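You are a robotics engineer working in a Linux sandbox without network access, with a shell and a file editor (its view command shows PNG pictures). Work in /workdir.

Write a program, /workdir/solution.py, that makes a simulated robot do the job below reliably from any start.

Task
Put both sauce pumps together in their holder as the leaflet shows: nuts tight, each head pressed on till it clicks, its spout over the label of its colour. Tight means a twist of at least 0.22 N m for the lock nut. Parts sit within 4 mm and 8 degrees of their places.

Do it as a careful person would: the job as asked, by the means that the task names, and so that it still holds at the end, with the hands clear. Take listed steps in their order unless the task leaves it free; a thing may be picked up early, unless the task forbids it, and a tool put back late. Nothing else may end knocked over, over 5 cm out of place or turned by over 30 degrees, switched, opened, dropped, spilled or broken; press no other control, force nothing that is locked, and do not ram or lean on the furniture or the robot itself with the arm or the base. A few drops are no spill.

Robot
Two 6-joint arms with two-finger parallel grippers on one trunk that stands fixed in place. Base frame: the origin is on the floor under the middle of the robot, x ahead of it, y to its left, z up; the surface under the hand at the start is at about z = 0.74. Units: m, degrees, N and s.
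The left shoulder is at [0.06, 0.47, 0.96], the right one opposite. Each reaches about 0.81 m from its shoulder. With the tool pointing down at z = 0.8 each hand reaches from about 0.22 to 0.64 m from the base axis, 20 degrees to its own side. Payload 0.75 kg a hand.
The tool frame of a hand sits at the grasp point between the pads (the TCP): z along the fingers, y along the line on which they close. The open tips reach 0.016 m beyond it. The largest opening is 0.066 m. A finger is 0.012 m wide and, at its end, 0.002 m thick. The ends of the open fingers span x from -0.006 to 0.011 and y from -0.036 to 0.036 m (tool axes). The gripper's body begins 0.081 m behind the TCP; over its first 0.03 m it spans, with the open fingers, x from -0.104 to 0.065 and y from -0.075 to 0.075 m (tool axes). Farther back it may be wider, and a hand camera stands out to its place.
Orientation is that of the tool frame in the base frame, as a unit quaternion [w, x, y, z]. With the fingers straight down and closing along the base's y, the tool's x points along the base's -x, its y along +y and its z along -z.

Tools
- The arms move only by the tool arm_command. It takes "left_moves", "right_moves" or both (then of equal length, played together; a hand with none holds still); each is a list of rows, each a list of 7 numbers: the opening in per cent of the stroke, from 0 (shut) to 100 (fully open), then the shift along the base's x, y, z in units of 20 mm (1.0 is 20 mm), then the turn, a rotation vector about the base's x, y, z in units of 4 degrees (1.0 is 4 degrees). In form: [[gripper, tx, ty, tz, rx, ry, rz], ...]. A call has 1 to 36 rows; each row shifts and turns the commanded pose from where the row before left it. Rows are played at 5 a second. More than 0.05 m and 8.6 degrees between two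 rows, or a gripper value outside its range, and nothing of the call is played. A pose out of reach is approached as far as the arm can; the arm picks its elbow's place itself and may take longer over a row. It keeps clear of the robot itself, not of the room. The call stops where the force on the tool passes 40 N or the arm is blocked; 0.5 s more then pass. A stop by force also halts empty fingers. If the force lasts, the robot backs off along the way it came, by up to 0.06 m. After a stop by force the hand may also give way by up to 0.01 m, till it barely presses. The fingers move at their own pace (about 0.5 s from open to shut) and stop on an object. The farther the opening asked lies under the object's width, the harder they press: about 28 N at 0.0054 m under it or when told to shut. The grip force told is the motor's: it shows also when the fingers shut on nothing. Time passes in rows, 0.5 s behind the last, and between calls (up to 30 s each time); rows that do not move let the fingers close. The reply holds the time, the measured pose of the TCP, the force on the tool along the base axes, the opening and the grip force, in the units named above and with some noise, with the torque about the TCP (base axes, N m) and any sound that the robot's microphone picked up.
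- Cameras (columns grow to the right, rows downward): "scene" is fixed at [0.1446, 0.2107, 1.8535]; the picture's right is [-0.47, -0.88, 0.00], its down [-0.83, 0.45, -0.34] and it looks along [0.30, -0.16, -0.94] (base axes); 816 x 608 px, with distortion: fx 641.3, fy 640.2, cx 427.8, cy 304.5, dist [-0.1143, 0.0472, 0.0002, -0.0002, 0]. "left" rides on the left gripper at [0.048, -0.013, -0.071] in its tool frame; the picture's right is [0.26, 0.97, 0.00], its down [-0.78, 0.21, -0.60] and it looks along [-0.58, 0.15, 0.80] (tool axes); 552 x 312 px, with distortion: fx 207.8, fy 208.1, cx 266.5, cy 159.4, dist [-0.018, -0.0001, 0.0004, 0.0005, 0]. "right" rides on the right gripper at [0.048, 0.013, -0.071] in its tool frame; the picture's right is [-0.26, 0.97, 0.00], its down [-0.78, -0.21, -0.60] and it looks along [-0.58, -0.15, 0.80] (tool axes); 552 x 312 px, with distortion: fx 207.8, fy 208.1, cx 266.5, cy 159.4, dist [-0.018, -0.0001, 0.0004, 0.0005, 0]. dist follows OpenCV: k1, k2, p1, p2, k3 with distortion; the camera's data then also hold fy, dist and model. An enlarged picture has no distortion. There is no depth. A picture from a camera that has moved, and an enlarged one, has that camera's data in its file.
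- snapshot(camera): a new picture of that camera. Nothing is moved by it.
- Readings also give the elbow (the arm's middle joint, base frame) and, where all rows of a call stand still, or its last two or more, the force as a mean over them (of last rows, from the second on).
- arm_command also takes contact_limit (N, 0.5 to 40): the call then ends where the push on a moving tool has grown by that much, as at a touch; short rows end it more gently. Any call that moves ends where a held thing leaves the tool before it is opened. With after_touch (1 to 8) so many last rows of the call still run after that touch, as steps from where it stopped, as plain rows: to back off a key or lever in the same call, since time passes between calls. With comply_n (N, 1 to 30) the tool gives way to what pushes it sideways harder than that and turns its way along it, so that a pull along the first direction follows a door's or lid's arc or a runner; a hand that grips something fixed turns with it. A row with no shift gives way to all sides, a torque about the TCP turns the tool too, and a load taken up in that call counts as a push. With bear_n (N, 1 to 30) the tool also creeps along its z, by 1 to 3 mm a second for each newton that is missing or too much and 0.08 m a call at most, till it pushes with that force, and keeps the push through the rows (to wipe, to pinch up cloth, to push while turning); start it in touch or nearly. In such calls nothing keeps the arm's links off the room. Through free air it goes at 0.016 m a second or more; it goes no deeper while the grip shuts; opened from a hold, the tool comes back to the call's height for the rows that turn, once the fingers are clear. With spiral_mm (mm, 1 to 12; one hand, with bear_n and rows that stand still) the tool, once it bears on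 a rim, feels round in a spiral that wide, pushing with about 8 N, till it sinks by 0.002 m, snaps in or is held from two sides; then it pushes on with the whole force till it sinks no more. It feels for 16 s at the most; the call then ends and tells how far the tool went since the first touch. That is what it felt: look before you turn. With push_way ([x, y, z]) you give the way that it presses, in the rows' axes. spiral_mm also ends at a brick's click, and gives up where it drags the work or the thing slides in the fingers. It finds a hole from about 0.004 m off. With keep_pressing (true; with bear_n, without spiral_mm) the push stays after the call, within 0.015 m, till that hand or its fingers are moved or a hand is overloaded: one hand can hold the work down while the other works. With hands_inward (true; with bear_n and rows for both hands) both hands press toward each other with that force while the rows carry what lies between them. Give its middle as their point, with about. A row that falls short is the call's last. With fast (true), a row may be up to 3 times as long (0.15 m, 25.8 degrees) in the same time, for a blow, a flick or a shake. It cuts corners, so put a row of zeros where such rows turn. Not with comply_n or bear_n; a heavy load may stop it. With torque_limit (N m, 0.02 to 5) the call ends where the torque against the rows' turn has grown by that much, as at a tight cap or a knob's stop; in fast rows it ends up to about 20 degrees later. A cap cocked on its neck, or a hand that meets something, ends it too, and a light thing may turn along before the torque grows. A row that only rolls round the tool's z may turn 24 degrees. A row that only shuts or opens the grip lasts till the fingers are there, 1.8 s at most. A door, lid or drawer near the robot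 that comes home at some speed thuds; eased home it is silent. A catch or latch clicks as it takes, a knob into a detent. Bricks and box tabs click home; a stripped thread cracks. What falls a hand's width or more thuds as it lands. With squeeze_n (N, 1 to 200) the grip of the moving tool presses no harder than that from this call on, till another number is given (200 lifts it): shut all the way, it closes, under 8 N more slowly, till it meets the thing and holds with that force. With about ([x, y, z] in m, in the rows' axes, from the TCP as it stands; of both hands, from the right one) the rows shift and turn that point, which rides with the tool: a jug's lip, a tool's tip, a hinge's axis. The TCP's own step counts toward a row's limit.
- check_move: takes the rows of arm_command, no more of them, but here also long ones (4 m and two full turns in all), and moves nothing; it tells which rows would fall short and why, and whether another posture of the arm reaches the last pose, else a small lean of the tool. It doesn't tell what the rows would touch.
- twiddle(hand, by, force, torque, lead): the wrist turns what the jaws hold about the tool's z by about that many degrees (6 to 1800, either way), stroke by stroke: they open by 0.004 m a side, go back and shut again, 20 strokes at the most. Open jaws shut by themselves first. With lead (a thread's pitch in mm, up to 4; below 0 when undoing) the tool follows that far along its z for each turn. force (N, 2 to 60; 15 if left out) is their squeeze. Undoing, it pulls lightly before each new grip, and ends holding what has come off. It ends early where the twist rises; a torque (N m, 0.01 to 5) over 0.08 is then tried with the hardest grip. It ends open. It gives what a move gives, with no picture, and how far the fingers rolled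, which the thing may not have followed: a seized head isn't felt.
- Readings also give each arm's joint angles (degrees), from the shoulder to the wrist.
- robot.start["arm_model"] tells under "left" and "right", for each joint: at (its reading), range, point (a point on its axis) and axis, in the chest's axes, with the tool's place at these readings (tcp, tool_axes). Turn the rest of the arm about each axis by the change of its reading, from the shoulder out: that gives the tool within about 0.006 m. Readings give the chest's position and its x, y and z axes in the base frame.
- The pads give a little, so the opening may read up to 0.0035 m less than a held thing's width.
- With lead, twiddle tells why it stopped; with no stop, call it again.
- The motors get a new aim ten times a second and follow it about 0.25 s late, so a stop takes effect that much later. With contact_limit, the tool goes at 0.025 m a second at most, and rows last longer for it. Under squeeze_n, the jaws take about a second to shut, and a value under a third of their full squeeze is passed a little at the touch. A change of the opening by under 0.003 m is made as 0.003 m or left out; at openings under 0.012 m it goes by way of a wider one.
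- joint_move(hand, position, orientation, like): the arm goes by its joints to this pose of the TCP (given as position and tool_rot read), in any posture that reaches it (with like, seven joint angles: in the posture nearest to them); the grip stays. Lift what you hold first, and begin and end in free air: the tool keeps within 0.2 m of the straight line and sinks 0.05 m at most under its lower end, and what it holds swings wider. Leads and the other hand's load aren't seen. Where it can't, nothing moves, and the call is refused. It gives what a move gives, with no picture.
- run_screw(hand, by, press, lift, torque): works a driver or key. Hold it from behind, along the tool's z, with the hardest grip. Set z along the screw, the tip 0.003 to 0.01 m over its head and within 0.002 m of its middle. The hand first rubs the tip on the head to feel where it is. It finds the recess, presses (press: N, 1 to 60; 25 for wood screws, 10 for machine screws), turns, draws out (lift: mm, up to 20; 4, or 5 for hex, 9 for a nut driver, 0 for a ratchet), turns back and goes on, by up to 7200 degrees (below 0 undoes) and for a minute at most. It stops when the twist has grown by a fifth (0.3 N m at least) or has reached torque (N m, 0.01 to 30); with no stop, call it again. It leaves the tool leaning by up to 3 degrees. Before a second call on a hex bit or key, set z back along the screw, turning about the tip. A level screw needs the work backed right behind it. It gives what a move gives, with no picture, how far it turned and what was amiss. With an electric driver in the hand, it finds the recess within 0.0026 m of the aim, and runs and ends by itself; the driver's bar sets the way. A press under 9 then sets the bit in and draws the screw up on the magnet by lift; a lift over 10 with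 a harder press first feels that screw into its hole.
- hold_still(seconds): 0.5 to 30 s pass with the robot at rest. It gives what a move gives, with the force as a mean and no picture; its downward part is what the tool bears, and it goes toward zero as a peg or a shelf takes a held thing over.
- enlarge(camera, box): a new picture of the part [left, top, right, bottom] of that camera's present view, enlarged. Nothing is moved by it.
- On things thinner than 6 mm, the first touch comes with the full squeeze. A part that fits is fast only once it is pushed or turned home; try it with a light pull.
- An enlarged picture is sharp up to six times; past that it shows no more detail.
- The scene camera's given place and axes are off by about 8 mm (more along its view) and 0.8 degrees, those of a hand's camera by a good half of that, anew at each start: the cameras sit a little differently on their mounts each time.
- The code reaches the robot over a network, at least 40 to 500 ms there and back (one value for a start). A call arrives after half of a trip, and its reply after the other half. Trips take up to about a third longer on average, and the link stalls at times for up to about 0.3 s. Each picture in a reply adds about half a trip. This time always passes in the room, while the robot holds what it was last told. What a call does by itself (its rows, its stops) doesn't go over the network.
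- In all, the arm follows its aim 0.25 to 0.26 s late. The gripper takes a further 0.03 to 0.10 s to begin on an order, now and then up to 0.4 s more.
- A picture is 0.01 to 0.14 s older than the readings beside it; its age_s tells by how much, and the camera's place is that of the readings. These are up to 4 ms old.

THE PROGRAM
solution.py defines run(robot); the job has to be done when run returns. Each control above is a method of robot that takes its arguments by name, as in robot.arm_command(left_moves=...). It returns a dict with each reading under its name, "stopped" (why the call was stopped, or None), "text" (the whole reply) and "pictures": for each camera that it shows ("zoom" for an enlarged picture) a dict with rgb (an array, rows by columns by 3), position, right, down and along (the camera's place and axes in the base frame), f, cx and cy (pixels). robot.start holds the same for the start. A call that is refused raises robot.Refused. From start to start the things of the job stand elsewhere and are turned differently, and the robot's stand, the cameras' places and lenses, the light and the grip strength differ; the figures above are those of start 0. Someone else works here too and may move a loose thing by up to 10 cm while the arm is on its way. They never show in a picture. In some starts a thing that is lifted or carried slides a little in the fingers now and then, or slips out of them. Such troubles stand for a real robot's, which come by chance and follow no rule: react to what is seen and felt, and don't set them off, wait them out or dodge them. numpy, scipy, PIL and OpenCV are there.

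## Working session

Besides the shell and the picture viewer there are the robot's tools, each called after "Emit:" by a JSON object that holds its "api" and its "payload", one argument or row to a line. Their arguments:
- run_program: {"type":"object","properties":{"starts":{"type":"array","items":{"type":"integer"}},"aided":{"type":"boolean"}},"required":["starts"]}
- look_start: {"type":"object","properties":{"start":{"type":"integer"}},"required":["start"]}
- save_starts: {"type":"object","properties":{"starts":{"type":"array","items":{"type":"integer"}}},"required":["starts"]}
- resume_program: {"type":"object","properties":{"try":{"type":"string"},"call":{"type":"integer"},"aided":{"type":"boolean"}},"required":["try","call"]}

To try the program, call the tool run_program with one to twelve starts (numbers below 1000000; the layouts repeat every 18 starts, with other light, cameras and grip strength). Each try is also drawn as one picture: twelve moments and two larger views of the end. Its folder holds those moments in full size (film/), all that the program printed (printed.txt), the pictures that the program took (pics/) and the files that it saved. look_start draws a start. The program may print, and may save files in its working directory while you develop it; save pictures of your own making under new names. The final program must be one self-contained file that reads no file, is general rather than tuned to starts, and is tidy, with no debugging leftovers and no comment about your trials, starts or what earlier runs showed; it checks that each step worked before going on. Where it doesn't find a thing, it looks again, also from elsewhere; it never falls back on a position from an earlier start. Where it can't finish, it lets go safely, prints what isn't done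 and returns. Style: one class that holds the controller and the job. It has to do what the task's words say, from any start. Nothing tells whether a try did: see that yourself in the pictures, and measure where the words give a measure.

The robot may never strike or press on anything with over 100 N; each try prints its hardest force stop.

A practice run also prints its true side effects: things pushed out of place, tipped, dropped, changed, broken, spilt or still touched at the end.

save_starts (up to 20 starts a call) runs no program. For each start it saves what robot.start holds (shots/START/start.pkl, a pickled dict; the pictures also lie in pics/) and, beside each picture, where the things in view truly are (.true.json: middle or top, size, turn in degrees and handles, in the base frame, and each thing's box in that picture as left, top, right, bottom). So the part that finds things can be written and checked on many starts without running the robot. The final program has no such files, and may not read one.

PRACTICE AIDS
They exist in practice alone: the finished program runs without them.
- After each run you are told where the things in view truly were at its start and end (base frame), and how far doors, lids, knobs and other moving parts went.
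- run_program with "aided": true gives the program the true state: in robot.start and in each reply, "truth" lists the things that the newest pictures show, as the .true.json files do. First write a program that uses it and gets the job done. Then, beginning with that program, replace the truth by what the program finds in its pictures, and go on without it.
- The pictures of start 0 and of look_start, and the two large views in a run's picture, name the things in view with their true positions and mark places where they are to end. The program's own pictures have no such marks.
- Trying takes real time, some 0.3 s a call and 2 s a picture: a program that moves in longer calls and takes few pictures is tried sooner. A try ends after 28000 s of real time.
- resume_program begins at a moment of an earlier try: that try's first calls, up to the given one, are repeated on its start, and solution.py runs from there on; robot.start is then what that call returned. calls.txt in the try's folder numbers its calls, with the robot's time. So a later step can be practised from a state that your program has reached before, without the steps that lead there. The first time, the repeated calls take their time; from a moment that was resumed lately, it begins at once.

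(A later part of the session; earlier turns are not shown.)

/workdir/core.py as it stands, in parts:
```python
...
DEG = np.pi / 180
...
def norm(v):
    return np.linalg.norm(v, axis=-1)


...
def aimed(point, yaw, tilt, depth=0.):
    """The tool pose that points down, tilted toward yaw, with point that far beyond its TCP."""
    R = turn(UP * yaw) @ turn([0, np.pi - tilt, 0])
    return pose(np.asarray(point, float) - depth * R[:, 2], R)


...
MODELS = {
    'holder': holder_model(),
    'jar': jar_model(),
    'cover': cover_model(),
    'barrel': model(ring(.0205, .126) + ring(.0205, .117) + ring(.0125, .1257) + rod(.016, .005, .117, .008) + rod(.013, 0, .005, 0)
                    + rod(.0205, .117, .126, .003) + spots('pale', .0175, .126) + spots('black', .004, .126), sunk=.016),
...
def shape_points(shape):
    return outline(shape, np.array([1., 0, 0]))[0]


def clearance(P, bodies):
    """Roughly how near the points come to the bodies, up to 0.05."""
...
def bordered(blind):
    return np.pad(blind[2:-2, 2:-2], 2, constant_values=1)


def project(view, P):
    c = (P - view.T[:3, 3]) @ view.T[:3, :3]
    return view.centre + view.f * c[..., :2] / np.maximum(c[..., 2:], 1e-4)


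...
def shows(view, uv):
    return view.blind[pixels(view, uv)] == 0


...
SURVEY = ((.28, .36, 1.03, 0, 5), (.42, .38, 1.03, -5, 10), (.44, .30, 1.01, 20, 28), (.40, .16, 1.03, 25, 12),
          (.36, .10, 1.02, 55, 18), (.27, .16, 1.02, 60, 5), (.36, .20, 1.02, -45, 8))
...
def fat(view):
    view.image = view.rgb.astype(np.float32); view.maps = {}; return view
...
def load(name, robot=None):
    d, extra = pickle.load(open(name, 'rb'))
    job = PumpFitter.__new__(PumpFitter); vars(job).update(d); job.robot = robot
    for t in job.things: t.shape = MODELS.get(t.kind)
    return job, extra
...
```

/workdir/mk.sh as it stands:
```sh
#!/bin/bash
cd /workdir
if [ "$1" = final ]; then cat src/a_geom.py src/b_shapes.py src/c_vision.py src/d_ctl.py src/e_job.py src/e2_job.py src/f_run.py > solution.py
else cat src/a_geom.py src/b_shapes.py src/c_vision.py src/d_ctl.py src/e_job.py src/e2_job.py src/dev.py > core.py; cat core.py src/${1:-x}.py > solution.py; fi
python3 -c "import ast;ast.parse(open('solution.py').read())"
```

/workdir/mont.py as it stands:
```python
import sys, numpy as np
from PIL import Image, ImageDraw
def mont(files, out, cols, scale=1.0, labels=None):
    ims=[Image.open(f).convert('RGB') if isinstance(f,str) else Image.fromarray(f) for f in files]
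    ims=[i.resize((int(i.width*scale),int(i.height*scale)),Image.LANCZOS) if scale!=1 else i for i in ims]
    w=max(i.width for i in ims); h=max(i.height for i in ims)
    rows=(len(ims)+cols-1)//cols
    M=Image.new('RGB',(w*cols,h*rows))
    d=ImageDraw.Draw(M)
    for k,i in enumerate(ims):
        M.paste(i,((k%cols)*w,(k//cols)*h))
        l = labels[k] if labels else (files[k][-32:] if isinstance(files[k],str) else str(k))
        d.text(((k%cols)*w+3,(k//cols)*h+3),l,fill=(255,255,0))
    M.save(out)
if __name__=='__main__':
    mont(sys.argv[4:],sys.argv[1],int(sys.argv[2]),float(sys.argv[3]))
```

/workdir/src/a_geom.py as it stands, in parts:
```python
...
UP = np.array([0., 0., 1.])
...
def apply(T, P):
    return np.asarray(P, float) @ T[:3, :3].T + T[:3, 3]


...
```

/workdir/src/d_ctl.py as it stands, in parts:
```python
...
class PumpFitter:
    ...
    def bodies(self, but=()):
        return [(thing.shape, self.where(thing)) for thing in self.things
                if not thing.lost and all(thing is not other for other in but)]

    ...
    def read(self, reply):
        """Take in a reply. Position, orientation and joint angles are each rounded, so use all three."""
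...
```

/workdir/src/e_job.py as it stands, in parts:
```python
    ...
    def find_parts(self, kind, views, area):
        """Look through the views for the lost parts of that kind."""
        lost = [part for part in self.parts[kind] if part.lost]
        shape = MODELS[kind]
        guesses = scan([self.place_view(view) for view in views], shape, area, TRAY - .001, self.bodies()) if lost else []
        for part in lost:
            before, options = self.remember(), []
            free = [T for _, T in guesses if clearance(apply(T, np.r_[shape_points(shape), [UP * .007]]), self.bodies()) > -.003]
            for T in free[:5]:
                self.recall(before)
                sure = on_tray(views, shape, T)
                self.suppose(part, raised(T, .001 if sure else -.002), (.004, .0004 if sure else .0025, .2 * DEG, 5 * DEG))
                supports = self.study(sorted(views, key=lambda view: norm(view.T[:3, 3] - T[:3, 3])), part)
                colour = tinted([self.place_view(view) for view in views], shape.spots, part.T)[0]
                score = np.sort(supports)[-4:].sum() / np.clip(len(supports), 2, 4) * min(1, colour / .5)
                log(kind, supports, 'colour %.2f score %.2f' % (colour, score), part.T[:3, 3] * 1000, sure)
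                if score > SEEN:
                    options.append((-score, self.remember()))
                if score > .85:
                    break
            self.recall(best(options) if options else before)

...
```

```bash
            log('push back', shift * 1000, arm.name, min(o[0] for o in options))
            self.park(self.other(arm))
            arm.opening = .066
            self.travel(arm, pose(-.04 * unit(shift)) @ holder.T @ touch)
            self.look(arm, [holder])
            self.glide(arm, holder.T @ touch, pace=.015, trust=0)
            made = self.shove(arm, shift - .012 * unit(shift))
            self.glide(arm, pose(-.04 * unit(shift)) @ self.tool(arm))
            self.holder_moved(arm, made)
            log('pushed', made * 1000, gap(holder.T, holder.home) * S)

    # ------------------------------------------------------------ taking a part

    def arm_for(self, kind):
        return self.left if kind in ('jar', 'cover') else self.right

    def grasp(self, kind, yaw, tilt):
        """The tool pose, in a round part's frame, that has the part between the middles of the pads."""
        return aimed(UP * WAYS[kind].height, yaw, tilt, WAYS[kind].depth) @ pose(-PAD)

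    def holds(self, kind):
        """Tool poses, in the part's frame, at which it may be taken, each with a cost."""
        way, yaws = WAYS[kind], np.arange(0, 360, 10) * DEG
        if kind == 'jar':
            return [(3 * abs(tilt - way.tilts[0]), pose(yaw=yaw) @ aimed((0, side, way.height), 0, tilt, way.depth))
                    for yaw, side, tilt in product(yaws[::9], (-.0443, .0443), way.tilts)]
        return [(3 * abs(tilt - way.tilts[0]), self.grasp(kind, yaw, tilt))
                for yaw, tilt in product(yaws, way.tilts) if 'head' not in kind or abs(wrap(yaw, np.pi)) < SPOUT_ASIDE]

    def placing(self, arm, kind, pump, hold, known):
        """The best turn for setting a part in with that hold, after its cost. Costs are kept in known."""
        way, seat, options = WAYS[kind], self.seat(kind, pump), []
        others = self.bodies([arm.load, self.holder, *pump.parts.values()])
        for yaw in np.arange(0, 360, 90 if kind in ('jar', 'cover') else 10) * DEG:
            G = seat @ pose(yaw=yaw) @ hold
            key = tuple(np.round(G[:3] * 500).astype(int).flat)
            if key not in known:
                known[key] = max(self.strain(arm, raised(G, .014)), self.strain(arm, raised(G, -way.travel)))
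                if known[key] < 120:
                    near = clearance(apply(raised(G, -way.travel), hand_points(way.gape)), others)
                    known[key] += (max(.02 - near, 0) / .006) ** 2
            left_to_turn = abs(wrap(yaw - SPOUT_WAY)) if 'head' in kind else 0
            options.append((known[key] + min(5 * left_to_turn, .6) + .2 * left_to_turn, yaw))
        return min(options)

    def choose_hold(self, arm, parts, pump, attempt=0):
        """The handiest of the parts and the hold for it. Later attempts lean to other holds."""
        options, known, chance = [], {}, np.random.default_rng(attempt)
        for part in parts:
            way, others = WAYS[part.kind], self.bodies([part, *(pump.parts.values() if self.over_seat(part, pump) else ())])
            for cost, hold in self.holds(part.kind):
                G = part.T @ hold
                cost += max(self.strain(arm, G), self.strain(arm, raised(G, .04))) + min(attempt, 2) * .4 * chance.random()
                if cost < 20:
                    near = min(self.room(arm, raised(G, up), way.gape, others) for up in (0, .03))
                    cost += (max(.015 - near, 0) / .005) ** 2 + self.placing(arm, part.kind, pump, hold, known)[0]
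                    options.append((cost, (part, hold)))
        if not options:
            raise RuntimeError(f'the {parts[0].kind} is out of reach')
        log('  hold cost %.1f tilt %.0f' % (min(o[0] for o in options), 180 - lean(best(options)[1]) / DEG))
        return best(options)

    def over_seat(self, part, pump):
        return norm(gap(self.where(part), self.seat(part.kind, pump))[:2]) < .02

    def confirm(self, arm, part, close=False):
        """See that the part still stands where the hand is going."""
        memory = self.remember()
        seen = self.look(arm, [part])[0]
        colour = tinted([self.view], part.shape.spots, part.T)[0]
        log('      colour %.2f' % colour)
        if not (seen and colour > .25 or close and colour > .5):
            self.recall(memory)
            part.lost = True
            raise RuntimeError(f'the {part.kind} is not where it was')

    def pick(self, arm, part, hold, pump):
        way = WAYS[part.kind]

        def goal(height=0.):
            return raised(part.T @ hold, height)
        arm.opening = way.gape
        self.travel(arm, self.within_reach(arm, goal(.04)))
        self.loosen(part, (.002, 0, 0, 2 * DEG))
        self.confirm(arm, part)
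        self.glide(arm, goal(.02), goal(.008))
        self.confirm(arm, part, close=True)
        self.settle_at(arm, goal, way.grasp)
        self.set_grip(arm, 0, squeeze_n=way.squeeze)
        log('  shut', arm.width, self.reply[arm.name + '_finger_force'], gap(self.tool(arm), goal()) * S)
        if not way.widths[0] < arm.width < way.widths[1]:
            raise RuntimeError(f'the fingers missed the {part.kind}')
        arm.load, arm.taken_at = part, self.tool(arm)
        self.suppose(part, part.T, (.0015, .001, 2 * DEG, 2 * DEG), arm)
        self.lift_clear(arm, pump)
        self.look(arm, [part])
        if part.kind == 'ball':
            middle, known = apply(part.T, UP * .008), {}
            frames = [pose(middle, aimed(middle, 0, tilt * DEG)[:3, :3].T) @ pose(UP * -.008) for tilt in (25, 30, 35, 40)]
            part.T = best((self.placing(arm, 'ball', pump, inv(T), known)[0] - 3 * lean(T), T) for T in frames)
            self.loosen(part, (.001, .001, 0, 0), 0.)

    def lift_clear(self, arm, pump):
        """Lift the held part straight off its stand, or out of the pump."""
        part = arm.load
        depth = gap(self.seat(part.kind, pump), self.where(part))[2]
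        self.rise(arm, max(depth + .018, .005) if self.over_seat(part, pump) else .035, pace=.015)

    # ------------------------------------------------------------ setting it in

    def member(self, name, pump):
        return self.holder if name == 'holder' else pump.parts[name]

    def seat(self, kind, pump, height=0.):
        """The upright pose of a part at that height over the place where it meets its guide."""
        way = WAYS[kind]
        T = self.where(self.member(way.guide, pump)) @ pose((pump.x * (kind == 'jar'), 0, 0))
        top = .1 if way.guide == 'plunger' else way.mouth
        return pose(apply(T, UP * (top + min(height, 0))) + UP * (way.mouth - top + max(height, 0)), yaw=bearing(T[:, 0]))

    def look_at_joint(self, arm, part, pump, slack=None):
        """Fit the part together with what it goes on. Tells whether its guide was seen, and whether it was."""
        guide, kind = self.member(WAYS[part.kind].guide, pump), part.kind
        below = [pump.parts.get('nut', pump.parts['barrel'])] if guide.kind == 'plunger' else []
        below = [thing for thing in below if thing is not part]
        rim = spots('', .06 if kind in ('jar', 'cover') else .024, -.07 if below else -.025)[0][1]
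        points = np.r_[self.points_of(part), apply(self.seat(kind, pump), rim)]
        points = points[points[:, 2] >= points[-1, 2] - .001 - .07 * (kind in ('nut', 'collar'))]
        if part.on is arm:
            return self.look(arm, [part, *below, guide], points)[::-1][::len(below) + 1]
        return self.look(arm, [*below, guide, part], points, slack)[-2:]

    def bring(self, arm, part, pump, attempt):
        """Carry the held part over its seat. Gives the tool pose as a function of its height over it."""
        yaw = self.placing(arm, part.kind, pump, inv(part.T), {})[1]

        def goal(height):
            return self.seat(part.kind, pump, height) @ pose(yaw=yaw) @ inv(part.T)
        aside = (0, 0, 30 * DEG, -30 * DEG)[attempt % 4]
        self.watch(self.other(arm), self.seat(part.kind, pump, .01)[:3, 3], facing(goal(0)) + aside)
        self.travel(arm, self.within_reach(arm, goal(.018)))
        return goal

    def line_up(self, arm, part, pump, goal):
        way, above = WAYS[part.kind], .012 if part.kind == 'spring' else .005
        self.jostle(pump)
        for _ in range(3):
            self.loosen(part, (.0005, .0007, .5 * DEG, .5 * DEG))
            known = goal(0)
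            guide_seen, part_seen = np.any([self.look_at_joint(eye, part, pump) for eye in (arm, self.other(arm))], 0)
            if not guide_seen:
                self.rise(arm, .03)
                self.check_holder(self.other(arm))
            if not (guide_seen and part_seen):
                raise RuntimeError(f'the {part.kind} or the {way.guide} under it could not be seen')
            change = gap(goal(0) @ part.T, known @ part.T)
            self.settle_at(arm, lambda: goal(above), way.fit, part.T)
            log('  off', gap(self.tool(arm) @ part.T, goal(above) @ part.T) * S, 'change', change * S)
            if norm(change[:3]) < 2.5 * way.fit:
                break

    def enter(self, arm, part, pump, goal):
        """Lower the part in stages, so that it is never pressed hard on a rim."""
        way, first = WAYS[part.kind], .006 if part.kind == 'spring' else .009
        for depth in sorted({min(depth, way.travel) for depth in (first, .025, way.travel)} - {0}):
            if depth == first:
                self.approach(arm, goal(-depth), .013, trust=0)
                self.loosen(part, (.0007, .001, 1 * DEG, .5 * DEG))
                self.look_at_joint(self.other(arm), part, pump)
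            else:
                self.glide(arm, goal(-depth), pace=.015, trust=0)
            reached = gap(self.seat(part.kind, pump), self.where(part))[2]
            log('  enter %.0f' % (1000 * depth), gap(self.where(part), self.seat(part.kind, pump)) * S, self.reply[arm.name + '_force'])
            if reached < max(depth - .009, .002):
                raise RuntimeError(f'the {part.kind} caught on the {way.guide}')

    def put_in_place(self, part, pump, T):
        """Note that the part, last seen at T, has come to rest in the pump."""
        way = WAYS[part.kind]
        bed = self.member(way.bed, pump)
        yaw = bearing((inv(self.where(bed)) @ T)[:, 0]) if 'head' in part.kind else 0.
        part.home = pose((pump.x * (part.kind == 'jar'), 0, way.rest), yaw=yaw)
        self.suppose(part, self.where(bed) @ part.home, way.play, bed)
        pump.parts[part.kind] = part

    def take_back(self, part, pump, lost):
        """Note that the part is not in its place after all."""
        del pump.parts[part.kind]
        self.suppose(part, self.where(part), (.002, .001, 1 * DEG, 2 * DEG))
        part.home, part.lost = None, lost

    def let_go(self, arm, part, pump):
        """Open the fingers, draw back and see that the part has come to rest in its place."""
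        T, helper = self.where(part), self.other(arm)
        arm.load, self.sounds = None, ''
        self.set_grip(arm, WAYS[part.kind].gape)
        self.suppose(part, T, STILL)
        self.rise(arm, .045)
        if part.kind == 'ball':
            astray = 'thud' not in self.sounds
            part.lost = astray
            astray = astray and self.find_again(part)
        else:
            astray = part.kind == 'spring' and self.look_at_joint(helper, part, pump, STUCK)[1]
        if astray:
            raise RuntimeError(f'the {part.kind} did not drop into the barrel')
        self.put_in_place(part, pump, T)
        if part.kind not in ('ball', 'spring'):
            self.jostle(pump)
            seen = any([self.look_at_joint(eye, part, pump, STUCK)[1] for eye in (helper, arm)])
            if not seen:
                self.watch(helper, T[:3, 3], facing(self.tool(arm)) + 40 * DEG)
                seen = self.look_at_joint(helper, part, pump, STUCK)[1]
            miss = gap(part.T, part.home)
            log('  seated', seen, miss * S)
            askew, high = (12 * DEG, .008) if 'head' in part.kind else (4 * DEG, .0035)
            if not seen or norm(miss[:2]) > .005 or abs(miss[2]) > high or norm(miss[3:5]) > askew:
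                self.take_back(part, pump, not seen)
                raise RuntimeError(f'the {part.kind} did not come to rest in its place')

    def back_off(self, arm, pump):
        if arm.load is not None:
            self.lift_clear(arm, pump)
        else:
            self.set_grip(arm, max(arm.opening, min(arm.width + .02, .066)))
            self.rise(arm, .04)

    def fit_part(self, kind, pump):
        """Take a part of that kind and set it in, trying again after whatever goes wrong."""
        arm, trouble = self.arm_for(kind), None
        for attempt in range(6):
            try:
                if trouble:
                    self.back_off(arm, pump)
                if arm.load is None:
                    parts = [part for part in self.parts[kind] if part.home is None]
                    if not any([not part.lost or self.find_again(part) for part in parts]):
                        break
                    if norm(gap(self.tool(self.other(arm)), self.holder.T)[:2]) < .17:
                        self.park(self.other(arm))
                    parts = [part for part in parts if not part.lost]
                    parts = [part for part in parts if self.over_seat(part, pump)] or parts
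                    self.pick(arm, *self.choose_hold(arm, parts, pump, attempt), pump)
                part = arm.load
                goal = self.bring(arm, part, pump, attempt)
                self.line_up(arm, part, pump, goal)
                self.enter(arm, part, pump, goal)
                self.let_go(arm, part, pump)
                return
            except RuntimeError as error:
                trouble = error
                log('TROUBLE', error)
        raise trouble or RuntimeError(f'the {kind} was not found again')

    # ------------------------------------------------------------ turning nuts and heads

    def grasp_in_place(self, part, yaw, tilt):
        return pose(self.where(part)[:3, 3]) @ self.grasp(part.kind, yaw, tilt)

    def turning_ranges(self, part, pump):
        """For each arm and tilt, the unbroken ranges of yaws through which the hand can turn the part."""
        way, ranges = WAYS[part.kind], []
        others = self.bodies([self.holder, *pump.parts.values()])
        for arm, tilt in product(self.arms, np.array([25, 30, 35, 40]) * DEG):
            def free(yaw):
                G = self.grasp_in_place(part, yaw, tilt)
                return stretch(arm, G) < REACH - .006 and self.room(arm, G, way.gape, others) > .012
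            for usable, yaws in groupby(self.radial(arm, self.where(part)[:3, 3]) + np.arange(-55, 56, 5) * DEG, free):
                if usable:
                    ranges.append((arm, tilt, list(yaws)))
        if not ranges:
            raise RuntimeError(f'the {part.kind} is out of reach')
        return ranges

    def reach_round(self, arm, part, pump, yaw, tilt):
        """Bring the open fingers down round a part that is in place."""
        def goal(height=0.):
            return self.within_reach(arm, raised(self.grasp_in_place(part, yaw, tilt), height))
        if norm(gap(self.tool(self.other(arm)), goal())[:2]) < .3:
            self.park(self.other(arm))
        arm.opening = WAYS[part.kind].gape
        self.travel(arm, goal(.045))
        self.jostle(pump)
        if not self.look(arm, [pump.parts['cover'], part])[1]:
            raise RuntimeError(f'the {part.kind} could not be seen')
        self.glide(arm, goal(.02), goal(.006))
        self.settle_at(arm, goal, .0015)

    def swing(self, arm, part, yaw, tilt, sink=0., pace=8 * DEG, **options):
        """Turn the hand round the part to that yaw. Gives how far it has turned."""
        first, path = facing(self.tool(arm)), [arm.q]
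        angle = wrap(yaw - first)
        for s in eased(3 + int(1.5 * abs(angle) / pace)):
            path.append(self.joints_for(arm, raised(self.grasp_in_place(part, first + s * angle, tilt), -sink), path[-1]))
        self.follow(arm, path[1:], **options)
        return wrap(facing(self.tool(arm)) - first)

    def tighten(self, pump):
        """Screw the nut down stroke by stroke, till the twist has twice running stopped the hand."""
        nut, gape = pump.parts['nut'], WAYS['nut'].gape
        arm, tilt, yaws = best((yaws[0] - yaws[-1] + tilt - .4 * (arm is self.right), (arm, tilt, yaws))
                               for arm, tilt, yaws in self.turning_ranges(nut, pump))
        log('  tighten', arm.name, tilt / DEG, yaws[0] / DEG, yaws[-1] / DEG)
        self.reach_round(arm, nut, pump, yaws[-1], tilt)
        total = stops = 0
        for stroke in range(6 + int(2000 * DEG / max(yaws[-1] - yaws[0], 20 * DEG))):
            jammed = stops >= 2
            first, last = (yaws[0], yaws[-1]) if jammed else (yaws[-1], yaws[0])
            self.swing(arm, nut, first, tilt, trust=.5)
            self.set_grip(arm, .048 if total < 1300 * DEG else 0)
            width = arm.width
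            turned = -self.swing(arm, nut, last, tilt, .002, (3 if stops else 6) * DEG, trust=0, torque_limit=TWIST * (1 + jammed))
            stopped = 'torque' in self.stop and not jammed
            log('   stroke', stroke, '%.0f' % (turned / DEG), stopped, width, self.reply[arm.name + '_wrist_torque'], truth_of(self, nut))
            self.set_grip(arm, gape)
            total, stops = total + turned, stopped * (1 + stops * (turned < 25 * DEG))
            nut.home = pose(UP * max(nut.T[2, 3] - PITCH * turned / (2 * np.pi), NUT_TIGHT))
            nut.T = raised(nut.T, nut.home[2, 3] - nut.T[2, 3])
            if stopped or stroke % 3 == 2:
                self.jostle(pump)
                self.look(arm, [pump.parts['cover'], nut], slack=STUCK)
            if stops >= 2 and nut.T[2, 3] < NUT_TIGHT + .002:
                nut.home = pose(UP * NUT_TIGHT)
                self.rise(arm, .08)
                return
        raise RuntimeError('the nut would not come tight')

    def press_head(self, pump):
        """Press on the head with the shut fingertips, harder and harder, till it clicks."""
        head, arm, options = pump.parts[pump.colour + ' head'], self.right, []
        others = self.bodies([self.holder, *pump.parts.values()])

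        def touch(yaw, tilt, height):
            return aimed(apply(self.where(head), UP * .0278) + UP * height, yaw, tilt) @ pose(-FINGERTIP)
        for yaw, tilt in product(np.arange(-20, 21, 10) * DEG, np.arange(15, 51, 5) * DEG):
            yaw += self.radial(arm, self.where(head)[:3, 3])
            cost = self.strain(arm, touch(yaw, tilt, .015)) + 2 * tilt + 100 * (self.room(arm, touch(yaw, tilt, 0), 0, others) < .012)
            options.append((cost, (yaw, tilt)))
        yaw, tilt = best(options)
        self.travel(arm, touch(yaw, tilt, .015))
        self.jostle(pump)
        self.look(arm, [head])
        self.set_grip(arm, 0, squeeze_n=200)
        self.settle_at(arm, lambda: touch(yaw, tilt, .004), .001)
        self.approach(arm, touch(yaw, tilt, -.003), .007, trust=0)
        q, point = arm.q, apply(self.tool(arm), FINGERTIP)
        for force in (6, 12, 17, 21, 25, 29, 33):
            if self.clicked() or self.stop:
                break
            self.bear(arm, q, -force * UP, point)
            log('   press', force, self.reply[arm.name + '_force'], self.reply[arm.name + '_wrist_torque'], (apply(self.tool(arm), FINGERTIP) - point) * 1000, truth_of(self, head))
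        self.bear(arm, q, np.zeros(3), point)
        self.rise(arm, .02, trust=0)
        self.set_grip(arm, WAYS[head.kind].gape)
        if not self.clicked():
            raise RuntimeError(f'the {head.kind} did not click')
        head.home = pose(UP * .086, yaw=bearing(head.T[:, 0]))

    def clicked(self):
        return 'snap' in self.sounds or 'click' in self.sounds

    def aim_spout(self, pump, arm):
        """Have the arm look at the head, and turn it till its spout is over the label."""
        head = pump.parts[pump.colour + ' head']
        for _ in range(7):
            self.jostle(pump)
            self.loosen(head, (0, 0, 0, 3 * DEG))
            if not self.look(arm, [pump.parts['nut'], head], slack=(.002, .002, 2 * DEG, 20 * DEG))[1]:
                raise RuntimeError(f'the {head.kind} could not be seen')
            spout = bearing(self.where(head)[:, 0])
            error = wrap(bearing(self.holder.T[:, 0]) + SPOUT_WAY - spout)
            log('  spout error %.1f' % (error / DEG), truth_of(self, head))
            if abs(error) < 3 * DEG:
                return
            options = []
            for hand, tilt, yaws in self.turning_ranges(head, pump):
                for first, angle in product(yaws, (error, error - np.sign(error) * 2 * np.pi)):
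                    last, askew = np.clip(first + angle, yaws[0], yaws[-1]), abs(wrap(first - spout, np.pi))
                    if askew < SPOUT_ASIDE and abs(last - first) > DEG:
                        rest = abs(first + angle - last)
                        cost = min(20 * rest, 1) + rest + .3 * (askew + tilt + (hand is not arm))
                        options.append((cost, (hand, tilt, first, last)))
            if not options:
                break
            arm, tilt, first, last = best(options)
            log('  turn head', arm.name, tilt / DEG, first / DEG, last / DEG)
            self.reach_round(arm, head, pump, first, tilt)
            self.set_grip(arm, 0, squeeze_n=15)
            turned = self.swing(arm, head, facing(self.tool(arm)) + last - first, tilt, pace=6 * DEG, trust=0, torque_limit=.3)
            self.set_grip(arm, WAYS[head.kind].gape)
            head.T = head.T @ pose(yaw=turned)
            self.rise(arm, .04)
        raise RuntimeError(f'the spout of the {head.kind} could not be turned over its label')

    # ------------------------------------------------------------ the job

    def repeat(self, step, pump):
        """Do a step on a pump, trying again after a look at the holder if it goes wrong."""
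        for tries_left in (2, 1, 0):
            try:
                return step(pump)
            except RuntimeError as error:
                log('TROUBLE', error)
                if not tries_left:
                    raise
                for arm in self.arms:
                    self.back_off(arm, pump)
                self.check_holder(self.arms[tries_left % 2])

    def check_spout(self, pump):
        point = self.where(pump.parts[pump.colour + ' head'])[:3, 3]
        arm = best((norm(point - arm.points[1]), arm) for arm in self.arms)
        self.park(self.other(arm))
        self.watch(arm, point, bearing(self.holder.T[:, 0]))
        self.look(arm, [self.holder])
        self.aim_spout(pump, arm)

    def assemble(self):
        self.draw_holder_near(self.find_all())
        mark(self, 'found')
        for step in STEPS:
            shoulder = self.arm_for(step).points[1]
            for pump in sorted(self.pumps, key=lambda pump: -norm(apply(self.holder.T, (pump.x, 0, 0)) - shoulder)):
                self.fit_part(pump.colour + ' head' if step == 'head' else step, pump)
                if step == 'nut':
                    self.repeat(self.tighten, pump)
                if step == 'head':
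                    self.repeat(self.press_head, pump)
                    self.repeat(self.check_spout, pump)
                self.done.append((step, pump.colour))
                mark(self, step + '_' + pump.colour)
        self.push_holder_back()
        for pump in self.pumps:
            self.repeat(self.check_spout, pump)

    def clear_hands(self):
        """Put down what is held where it was taken, and move both hands away."""
        for arm in self.arms:
            try:
                part = arm.load
                if part is not None:
                    self.rise(arm, .06)
                    self.travel(arm, raised(arm.taken_at, .04))
                    self.approach(arm, arm.taken_at, .03, trust=0)
                    arm.load = None
                    self.suppose(part, self.where(part), NUDGE)
                self.set_grip(arm, max(arm.opening, min(arm.width + .02, .066)))
                self.rise(arm, .04)
                self.park(arm)
            except (RuntimeError, self.robot.Refused) as error:
                print(f'The {arm.name} hand could not be cleared: {error}.')

    def work(self):
        try:
            self.assemble()
            print('Both pumps are put together.')
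        except (RuntimeError, self.robot.Refused) as error:
            left = [f'{step} of the {colour} pump' for step in STEPS for colour in ('red', 'yellow')
                    if (step, colour) not in self.done]
            print(f'Stopped because {error}. Not done: {", ".join(left) or "the last check of the spouts"}.')
        finally:
            self.clear_hands()
EOF
cat > src/f_run.py <<'EOF'


def run(robot):
    PumpFitter(robot).work()
EOF
python3 - <<'EOF'
s=open('/workdir/src/a_geom.py').read()
s=s.replace("from functools import lru_cache\n","from functools import lru_cache\nfrom itertools import groupby, product\n")
open('/workdir/src/a_geom.py','w').write(s)
s=open('/workdir/src/d_ctl.py').read()
s=s.replace("PITCH, NUT_TIGHT, TWIST = .003, .0205, .32\n","""SEARCH_ORDER = ('jar', 'cover', 'barrel', 'nut', 'ball', 'collar', 'red head', 'yellow head', 'plunger', 'spring')
PITCH, NUT_TIGHT, TWIST = .003, .0205, .32
SPOUT_WAY, SPOUT_ASIDE = -np.pi / 2, 45 * DEG
WALLS = ([((x, y, .088), np.pi / 2) for x in (-.1145, 0, .1145) for y in (-.025, 0, .025)]
         + [((x, y, .088), 0.) for x in (-.08, -.06, -.04, .04, .06, .08) for y in (-.054, .054)])
""")
s=s.replace("(.36, .20, 1.02, -45, 8))\n","(.36, .20, 1.02, -45, 8))\nSURVEY_SHIFTS = (0., .03, -.03)\n")
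s=s.replace("opening=.066, load=None)","opening=.066, load=None, taken_at=None)")
open('/workdir/src/d_ctl.py','w').write(s)
s=open('/workdir/src/dev.py').read()
s=s.replace("shows(view, uv, 0)","shows(view, uv)")
s=s.replace("    for t in job.things: t.shape = MODELS[t.kind]\n","    for t in job.things: t.shape = MODELS.get(t.kind)\n")
s=s.replace("    for t in (job.things if things is None else things):\n","    for t in ([t for t in job.things if not t.lost] if things is None else things):\n")
s=s.replace("if k != 'robot'}","if k not in ('robot', 'view')}")
s=s.replace("    pickle.dump((d, extra), open(name, 'wb'))\n","    shapes = [t.shape for t in job.things]\n    for t in job.things: t.shape = None\n    pickle.dump((d, extra), open(name, 'wb'))\n    for t, x in zip(job.things, shapes): t.shape = x\n")
s=s.replace("""log('== mark', name, 'call', job.robot.n, 't %.0f' % job.reply['t'], time.strftime('%H:%M:%S'))""","""log('== mark', name, 'call', job.robot.n, 't %.0f' % job.reply['t'], time.strftime('%H:%M:%S'), 'cpu %.0f' % time.process_time(), 'rss', resource.getrusage(0).ru_maxrss // 1024)""")
s=s.replace("import pickle, os,","import pickle, resource, os,")
s+='''NAMES={'jar':'square sauce jar','cover':'jar cover','barrel':'pump barrel','plunger':'pump plunger','spring':'return spring','ball':'valve ball','collar':'portion collar','nut':'lock nut','red head':'red pump head','yellow head':'yellow pump head','holder':'sauce pump holder'}
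MIDDLE={'jar':(0,0,.055),'cover':(0,0,.0155),'barrel':(0,0,.063),'plunger':(0,0,.05),'spring':(0,0,.03),'ball':(0,0,.008),'collar':(0,0,.007),'nut':(0,0,.0125),'red head':(.0345,0,.014),'yellow head':(.0345,0,.014),'holder':(0,-.027,.0475)}
def truth_of(job, thing, truth=None):
    tr = [x for x in (truth or getattr(job.robot, 'truth', None) or []) if x['name'] == NAMES.get(thing.kind)]
    if not tr: return ''
    T = job.where(thing); P = apply(T, MIDDLE[thing.kind])
    x = min(tr, key=lambda x: norm(np.array(x['centre']) - P))
    return 'T[%.0f %.0f %.0f y%.0f t%d z%.3f]' % (*((np.array(x['centre']) - P) * 1e3), wrap(x['yaw'] - bearing(T[:, 0]) / DEG, thing.shape.period / DEG) if thing.shape.period else x['yaw'], x['tilt'], x['foot_top_z'][0])
def log_look(job, arm, thing, before):
    f = job.last_fit
    log('   look', job.robot.n, arm.name[0], thing.kind, '%.2f n%d s%.1f' % (f.support, f.count, f.surprise) if f else 'none', np.round(gap(job.where(thing), before) * S, 1) if f and f.support >= SEEN else '', truth_of(job, thing))
def log_reply(job, reply):
    job.reply = reply
    heard = [l for l in reply.get('text', '').splitlines() if l.startswith('heard')]
    if reply.get('stopped') or heard: log('STOP' if reply.get('stopped') else 'HEARD', getattr(job.robot, 'n', 0), reply.get('stopped'), heard, reply['left_grip_width'], reply['right_grip_width'])
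    first = reply.get('text', '').split('\\n')[0]
    if not reply.get('stopped') and first and not first.startswith('t:'): log('   text', getattr(job.robot, 'n', 0), first[:200])
'''
open('/workdir/src/dev.py','w').write(s)
EOF
cat > src/x.py <<'EOF'
def run(robot):
    job = begin(robot, None)
    try:
        job.work()
    except Exception:
        log(traceback.format_exc())
    mark(job, 'end')
EOF
cat > t1.py <<'EOF'
import core
from core import *
from mont import mont
core.log=(lambda *a: print(*a)) if '-v' in sys.argv else (lambda *a: None)
for name in [a for a in sys.argv[1:] if a[0]!='-']:
    job,e=load(name); views=[fat(v) for v in e['views']]; t0=time.process_time()
    job.arms=(job.left,job.right); job.left.kind=job.right.kind='arm'
    for v in views: v.blind=bordered(v.blind)
    job.survey=lambda *a: views
    job.park=job.find_mount=lambda *a: None
    core.SURVEY_SHIFTS=(0.,)
    try: job.find_all()
    except RuntimeError as x: print(x)
    print(name,'%.0fs'%(time.process_time()-t0),' '.join(t.kind[:3]+(truth_of(job,t,e['truth']+e['truth2']).split(' y')[0][1:]+']' if not t.lost else ' LOST') for t in job.things), truth_of(job,job.holder,e['truth']+e['truth2']))
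EOF
./mk.sh && time python3 t1.py runs/021_start1/views.pkl -v
```

```text
holder [0.93 0.92 0.94 0.91 0.98 0.95 0.98 0.97 0.96 0.97] [0.78] [498.08  72.95 739.94] 73.03211784141129
holder [0.77 0.77 0.73 0.93 0.86 0.74 0.75 0.97 0.95 0.57 0.79] [0.34] [499.04  73.15 739.97] -106.90255294417534
jar [1.   1.   0.93 0.91 0.98 0.87] colour 0.99 score 0.98 [556.12 343.26 745.08] True
jar [0.89 0.9  0.87 0.96 0.94] colour 0.99 score 0.92 [549.73 480.23 744.58] False
cover [0.96 0.92 0.92 0.88] colour 0.97 score 0.92 [440.93 448.42 745.03] True
cover [1.   0.94 0.91 0.88 0.91] colour 0.97 score 0.94 [405.92 333.9  745.  ] True
barrel [0.93 0.85 0.93 0.94 0.95] colour 0.87 score 0.94 [ 584.68 -208.59  744.98] True
barrel [0.91 0.81 0.93 0.94 0.95] colour 0.87 score 0.93 [ 584.83 -208.57  744.99] True
nut [0.99 0.98 0.98 0.98 0.98 0.98] colour 0.97 score 0.98 [ 499.37 -344.16  744.88] True
nut [0.99 0.99 0.98 0.99 0.98 0.98] colour 0.87 score 0.99 [ 500.38 -265.1   744.87] True
ball [1.   1.   1.   0.95 0.92] colour 0.92 score 0.99 [ 441.73 -141.89  744.85] True
ball [1. 1. 1.] colour 0.92 score 1.00 [ 441.22 -208.3   744.86] True
collar [1. 1. 1.] colour 0.95 score 1.00 [ 364.97 -207.03  744.97] True
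collar [1.   0.98] colour 0.90 score 0.99 [ 365.57 -140.98  744.98] True
red head [0.94 0.89 0.88 0.88 0.82] colour 0.98 score 0.90 [ 422.17 -272.46  745.07] True
yellow head [0.8  0.81] colour 0.97 score 0.80 [ 351.13 -409.5   740.2 ] False
yellow head [0.61 0.67] colour 0.65 score 0.64 [ 351.64 -412.71  739.68] False
yellow head [0.78 0.81] colour 0.97 score 0.80 [ 347.82 -409.14  741.06] False
yellow head [0.81 0.82] colour 0.96 score 0.82 [ 353.99 -408.    739.97] False
yellow head [0.34 0.37] colour 0.72 score 0.36 [ 291. -425.  742.] False
plunger [0.9  0.88 0.98 0.99 0.98 0.94 0.9 ] colour 0.99 score 0.97 [ 566.31 -302.64  745.12] True
plunger [0.87 0.84 0.96 0.96 0.93] colour 0.99 score 0.93 [ 600.65 -402.77  741.79] False
spring [0.82 0.86 0.74 0.71 0.7  0.82] colour 0.94 score 0.81 [ 512.08 -206.19  745.08] True
spring [0.86 0.71 0.96 0.71 0.76 0.71] colour 0.97 score 0.82 [ 512.89 -140.31  745.04] True
spring [0.54 0.65 0.52 0.47 0.37] colour 0.99 score 0.54 [ 610.06 -412.02  742.  ] False
spring [0.52 0.37 0.3  0.43 0.6 ] colour 0.99 score 0.48 [ 632.45 -414.96  743.19] False
spring [0.54 0.35 0.41 0.35 0.53 0.  ] colour 0.99 score 0.46 [ 627. -401.  742.] False
spring [0.82 0.86 0.74 0.71 0.7  0.82] colour 0.94 score 0.81 [ 512.15 -206.17  745.07] True
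spring [0.54 0.6  0.5  0.47 0.55] colour 0.99 score 0.55 [ 609.63 -411.64  742.31] False
spring [0.52 0.34 0.3  0.43 0.61] colour 0.99 score 0.47 [ 632.47 -414.91  743.19] False
spring [0.53 0.35 0.4  0.32 0.53 0.  ] colour 0.99 score 0.45 [ 627. -401.  742.] False
spring [0.83 0.86 0.75 0.71 0.71 0.82] colour 0.94 score 0.82 [ 513.97 -206.57  745.  ] True
labels {-0.06: np.float64(0.0), 0.06: np.float64(0.0)}
runs/021_start1/views.pkl 17s hol[-2 1 -0] jar[-2 -0 -0] jar[-3 -1 0] cov[-2 1 -1] cov[-1 1 -1] bar[-3 1 -0] bar[-3 1 -0] nut[-1 80 -0] nut[-2 1 -0] bal[-3 -0 0] bal[-3 1 0] col[-2 -0 0] col[-2 -1 0] red] yel] plu[-1 2 -0] plu[1 2 -2] spr[-4 -1 -0] spr[-4 1 -0] T[-2 1 -0 y-0 t0 z0.740]
real	0m17.117s
user	0m16.960s
sys	0m0.365s
```

```bash
cd /workdir && python3 - <<'EOF'
s=open('/workdir/src/e_job.py').read()
s=s.replace("""            free = [T for _, T in guesses if clearance(apply(T, np.r_[shape_points(shape), [UP * .007]]), self.bodies()) > -.003]
""","""            free = [T for _, T in guesses if clearance(apply(T, outside), self.bodies()) > -.004
                    and clearance(apply(T, (outside + outside.mean(0)) / 2), self.bodies()) > .002]
""").replace("        shape = MODELS[kind]\n        guesses","        shape, outside = MODELS[kind], shape_points(MODELS[kind])\n        guesses")
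open('/workdir/src/e_job.py','w').write(s)
EOF
./mk.sh && (python3 t1.py runs/021_start{1,3,4}/views.pkl & python3 t1.py runs/021_start{8,11,14}/views.pkl; wait); python3 t1.py runs/021_start14/views.pkl -v | grep "spring\|label\|holder\|head"; python3 t1.py runs/021_start11/views.pkl -v | grep "label"
```

```text
runs/021_start8/views.pkl 14s hol[3 -1 -0] jar[4 -3 0] jar[3 -1 -0] cov[5 -3 -0] cov[5 -1 -0] bar[3 -1 -0] bar[3 0 -0] nut[4 80 -0] nut[4 1 -0] bal[4 -1 0] bal[3 -1 0] col[5 -1 0] col[4 -2 0] red] yel] plu[4 1 -0] plu[5 0 -1] spr[3 -0 0] spr[-45 -106 0] T[3 -1 -0 y-0 t0 z0.740]
runs/021_start11/views.pkl 15s hol[3 -4 -0] jar[4 -5 1] jar[7 -4 -0] cov[6 -3 2] cov[8 -2 1] bar[-2 -3 -0] bar[-2 -3 -0] nut[-2 77 -0] nut[-2 -2 -0] bal[-1 -3 0] bal[-2 -1 0] col[-1 -1 0] col[-0 -3 0] red] yel] plu[0 -3 -2] plu[-1 -2 -0] spr[-3 -3 -0] spr[-2 -3 0] T[3 -4 -0 y-0 t0 z0.740]
runs/021_start14/views.pkl 14s hol[-3 -2 -1] jar[-2 -3 -0] jar[-2 -5 1] cov[-1 -2 -0] cov[0 -3 -0] bar[-6 -3 -0] bar[-5 -3 -0] nut[-4 78 -0] nut[-5 -1 -0] bal[-4 -3 0] bal[-4 -2 0] col[-4 -3 0] col[-4 -2 0] red] yel] plu[-2 -3 -3] plu[-3 -2 -3] spr[-6 -3 -0] spr[-5 -2 -0] T[-3 -2 -1 y-0 t0 z0.740]
runs/021_start1/views.pkl 16s hol[-1 0 -0] jar[-2 -0 -0] jar[-2 -1 0] cov[-1 1 -1] cov[-0 1 -1] bar[-2 1 -0] bar[-2 1 -0] nut[-0 80 -0] nut[-1 1 -0] bal[-2 -1 0] bal[-2 0 0] col[-1 -0 0] col[-1 -1 0] red] yel] plu[1 1 -2] plu[-0 1 -0] spr[-3 -1 -0] spr[-2 -0 -0] T[-1 0 -0 y-0 t0 z0.740]
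runs/021_start3/views.pkl 16s hol[-0 -1 -1] jar[-1 -2 1] jar[-2 -3 3] cov[0 -2 -0] cov[0 -2 2] bar[-2 -1 -0] bar[-2 -1 -0] nut[-1 78 -0] nut[-1 -0 -0] bal[-1 -2 0] bal[-1 -1 0] col[-0 -1 0] col[-0 -3 0] red] yel] plu[-0 -1 -2] plu[-1 -0 -0] spr[-2 -2 -0] spr[-2 -2 0] T[-0 -1 -1 y-0 t0 z0.740]
runs/021_start4/views.pkl 15s hol[-0 -1 -1] jar[1 -1 -0] jar[1 -2 -0] cov[2 -1 -0] cov[2 -1 -0] bar[-1 -1 -0] bar[-1 -1 -0] nut[-0 78 -0] nut[-1 -0 -0] bal[-1 -1 0] bal[-1 -0 0] col[0 -1 0] col[-0 -2 0] red] yel] plu[2 -1 -2] plu[1 -1 -1] spr[-2 -1 -0] spr[-2 -1 0] T[-0 -1 -1 y-0 t0 z0.740]
holder [0.98 0.98 0.99 0.99 0.96 0.88 0.95 0.88 0.91] [0.78] [412.51  15.46 739.96] 91.87882229816113
holder [0.86 0.9  0.98 0.9  0.75 0.85 0.97 0.82] [0.43] [414.68  20.15 739.99] -87.85118043340657
red head [0.84 0.81 0.76] colour 0.95 score 0.80 [ 376.77 -320.36  745.  ] True
red head [0.84 0.82 0.76] colour 0.96 score 0.81 [ 374.58 -319.1   745.05] True
red head [0.   0.84 0.75] colour 0.91 score 0.53 [ 372.31 -322.71  745.01] True
red head [0.83 0.82 0.76] colour 0.95 score 0.80 [ 377.33 -317.82  745.02] True
red head [0.81 0.84 0.76] colour 0.93 score 0.80 [ 375.53 -322.62  745.01] True
yellow head [0.84] colour 0.95 score 0.42 [ 318.89 -449.81  740.52] False
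yellow head [0.61 0.84] colour 0.88 score 0.73 [ 325.95 -455.31  737.87] False
yellow head [0.82] colour 0.96 score 0.41 [ 314.17 -446.66  744.98] True
yellow head [0.82] colour 0.93 score 0.41 [ 320.02 -445.12  744.96] True
spring [0.84 0.86 0.59 0.95 0.79] colour 0.98 score 0.86 [ 465.91 -187.97  745.01] True
spring [0.92 0.87 0.75 0.77 0.81 0.92] colour 0.98 score 0.88 [ 465.14 -253.81  745.06] True
labels {-0.06: np.float64(0.0), 0.06: np.float64(0.0)}
labels {-0.06: np.float64(0.6305976282728661), 0.06: np.float64(-0.9530072703238599)}
```

```bash
cd /workdir && python3 t1.py runs/021_start8/views.pkl -v | grep "spring"; cat > t7.py <<'EOF'
import core
from core import *
job,e=load('runs/021_start8/views.pkl'); views=[fat(v) for v in e['views']]
arm=job.right; v=views[7]; v.blind=bordered(v.blind)
def cover(S):
    xs=np.arange(.68,.21,-.04); ys=np.arange(.04,-.63,-.04); C=np.zeros((len(xs),len(ys)),int)
    for x,y,z,yaw,tilt in S:
        v.T=aimed((x,-y,z),yaw*DEG,tilt*DEG)@arm.mount
        P=np.stack(np.meshgrid(xs,ys,[.77],indexing='ij'),-1)[:,:,0]
        C+=shows(v,project(v,P))&(norm(P-v.T[:3,3])<.55)
    print('     ',' '.join('%2d'%round(-100*y) for y in ys))
    for x,r in zip(xs,C): print('%.2f '%x,' '.join('%2d'%c for c in r))
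cover(SURVEY)
cover(((.24,.47,1.03,0,0),(.42, .38, 1.03, -5, 10), (.44, .30, 1.01, 20, 28), (.40, .16, 1.03, 25, 12),(.36, .10, 1.02, 55, 18), (.27, .16, 1.02, 60, 5),(.25,.27,1.03,-15,0), (.36, .22, 1.02, -65, 5)))
EOF
python3 t7.py
```

```text
spring [0.83 0.77 0.9  0.89 0.84] colour 0.98 score 0.86 [ 457.16 -254.65  744.95] True
spring [0.84 0.63 0.67 0.84 0.77] colour 0.98 score 0.78 [ 457.39 -189.03  744.97] True
spring [0.54 0.42 0.4  0.3  0.4 ] colour 0.94 score 0.44 [ 519. -101.  742.] False
spring [0.8  0.96 0.9  0.66 0.77] colour 0.91 score 0.86 [504.73 -85.25 744.57] False
      -4  0  4  8 12 16 20 24 28 32 36 40 44 48 52 56 60
0.68   2  1  2  3  4  3  3  3  3  3  4  4  4  2  2  2  2
0.64   3  4  4  5  5  4  5  4  4  6  6  5  5  5  3  2  1
0.60   4  5  5  5  5  5  5  5  6  6  6  6  5  5  5  2  1
0.56   3  4  5  5  5  5  5  6  7  6  6  6  5  5  5  2  0
0.52   3  4  4  4  5  5  6  7  6  6  6  6  5  5  4  3  1
0.48   4  4  3  3  3  4  5  4  5  5  5  5  4  4  3  2  1
0.44   4  4  4  4  4  4  3  3  4  5  5  4  3  3  2  2  1
0.40   3  4  4  4  4  4  3  3  3  3  2  3  3  3  2  2  2
0.36   2  3  3  2  2  2  3  3  3  2  2  2  1  1  2  2  2
0.32   2  2  1  2  2  2  3  3  2  2  2  2  1  1  1  1  1
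0.28   2  1  1  1  1  1  1  2  2  2  2  2  2  2  1  1  1
0.24   0  0  1  1  1  1  0  0  1  1  1  2  2  2  2  2  1
      -4  0  4  8 12 16 20 24 28 32 36 40 44 48 52 56 60
0.68   2  1  1  2  3  4  4  4  3  2  3  3  3  2  2  2  2
0.64   3  4  3  4  4  4  6  5  4  5  4  3  3  4  2  2  1
0.60   4  5  4  4  4  5  7  6  5  6  6  6  6  5  5  2  2
0.56   3  4  5  4  4  5  7  7  6  6  6  7  6  6  6  3  1
0.52   3  4  4  4  4  5  6  7  5  6  7  7  6  6  5  4  2
0.48   5  4  3  3  2  3  5  5  5  5  6  6  5  5  4  4  4
0.44   4  4  4  3  3  3  3  4  4  5  6  5  4  4  4  3  3
0.40   4  4  4  5  5  2  2  3  3  3  2  4  4  4  3  3  3
0.36   2  3  3  3  3  3  4  4  3  2  2  3  3  2  3  3  3
0.32   2  2  2  2  3  3  4  4  3  3  3  3  3  2  2  2  2
0.28   2  1  1  1  3  3  4  3  3  3  3  3  2  2  3  3  3
0.24   0  0  1  1  1  1  1  2  3  3  3  3  2  2  2  2  2
```

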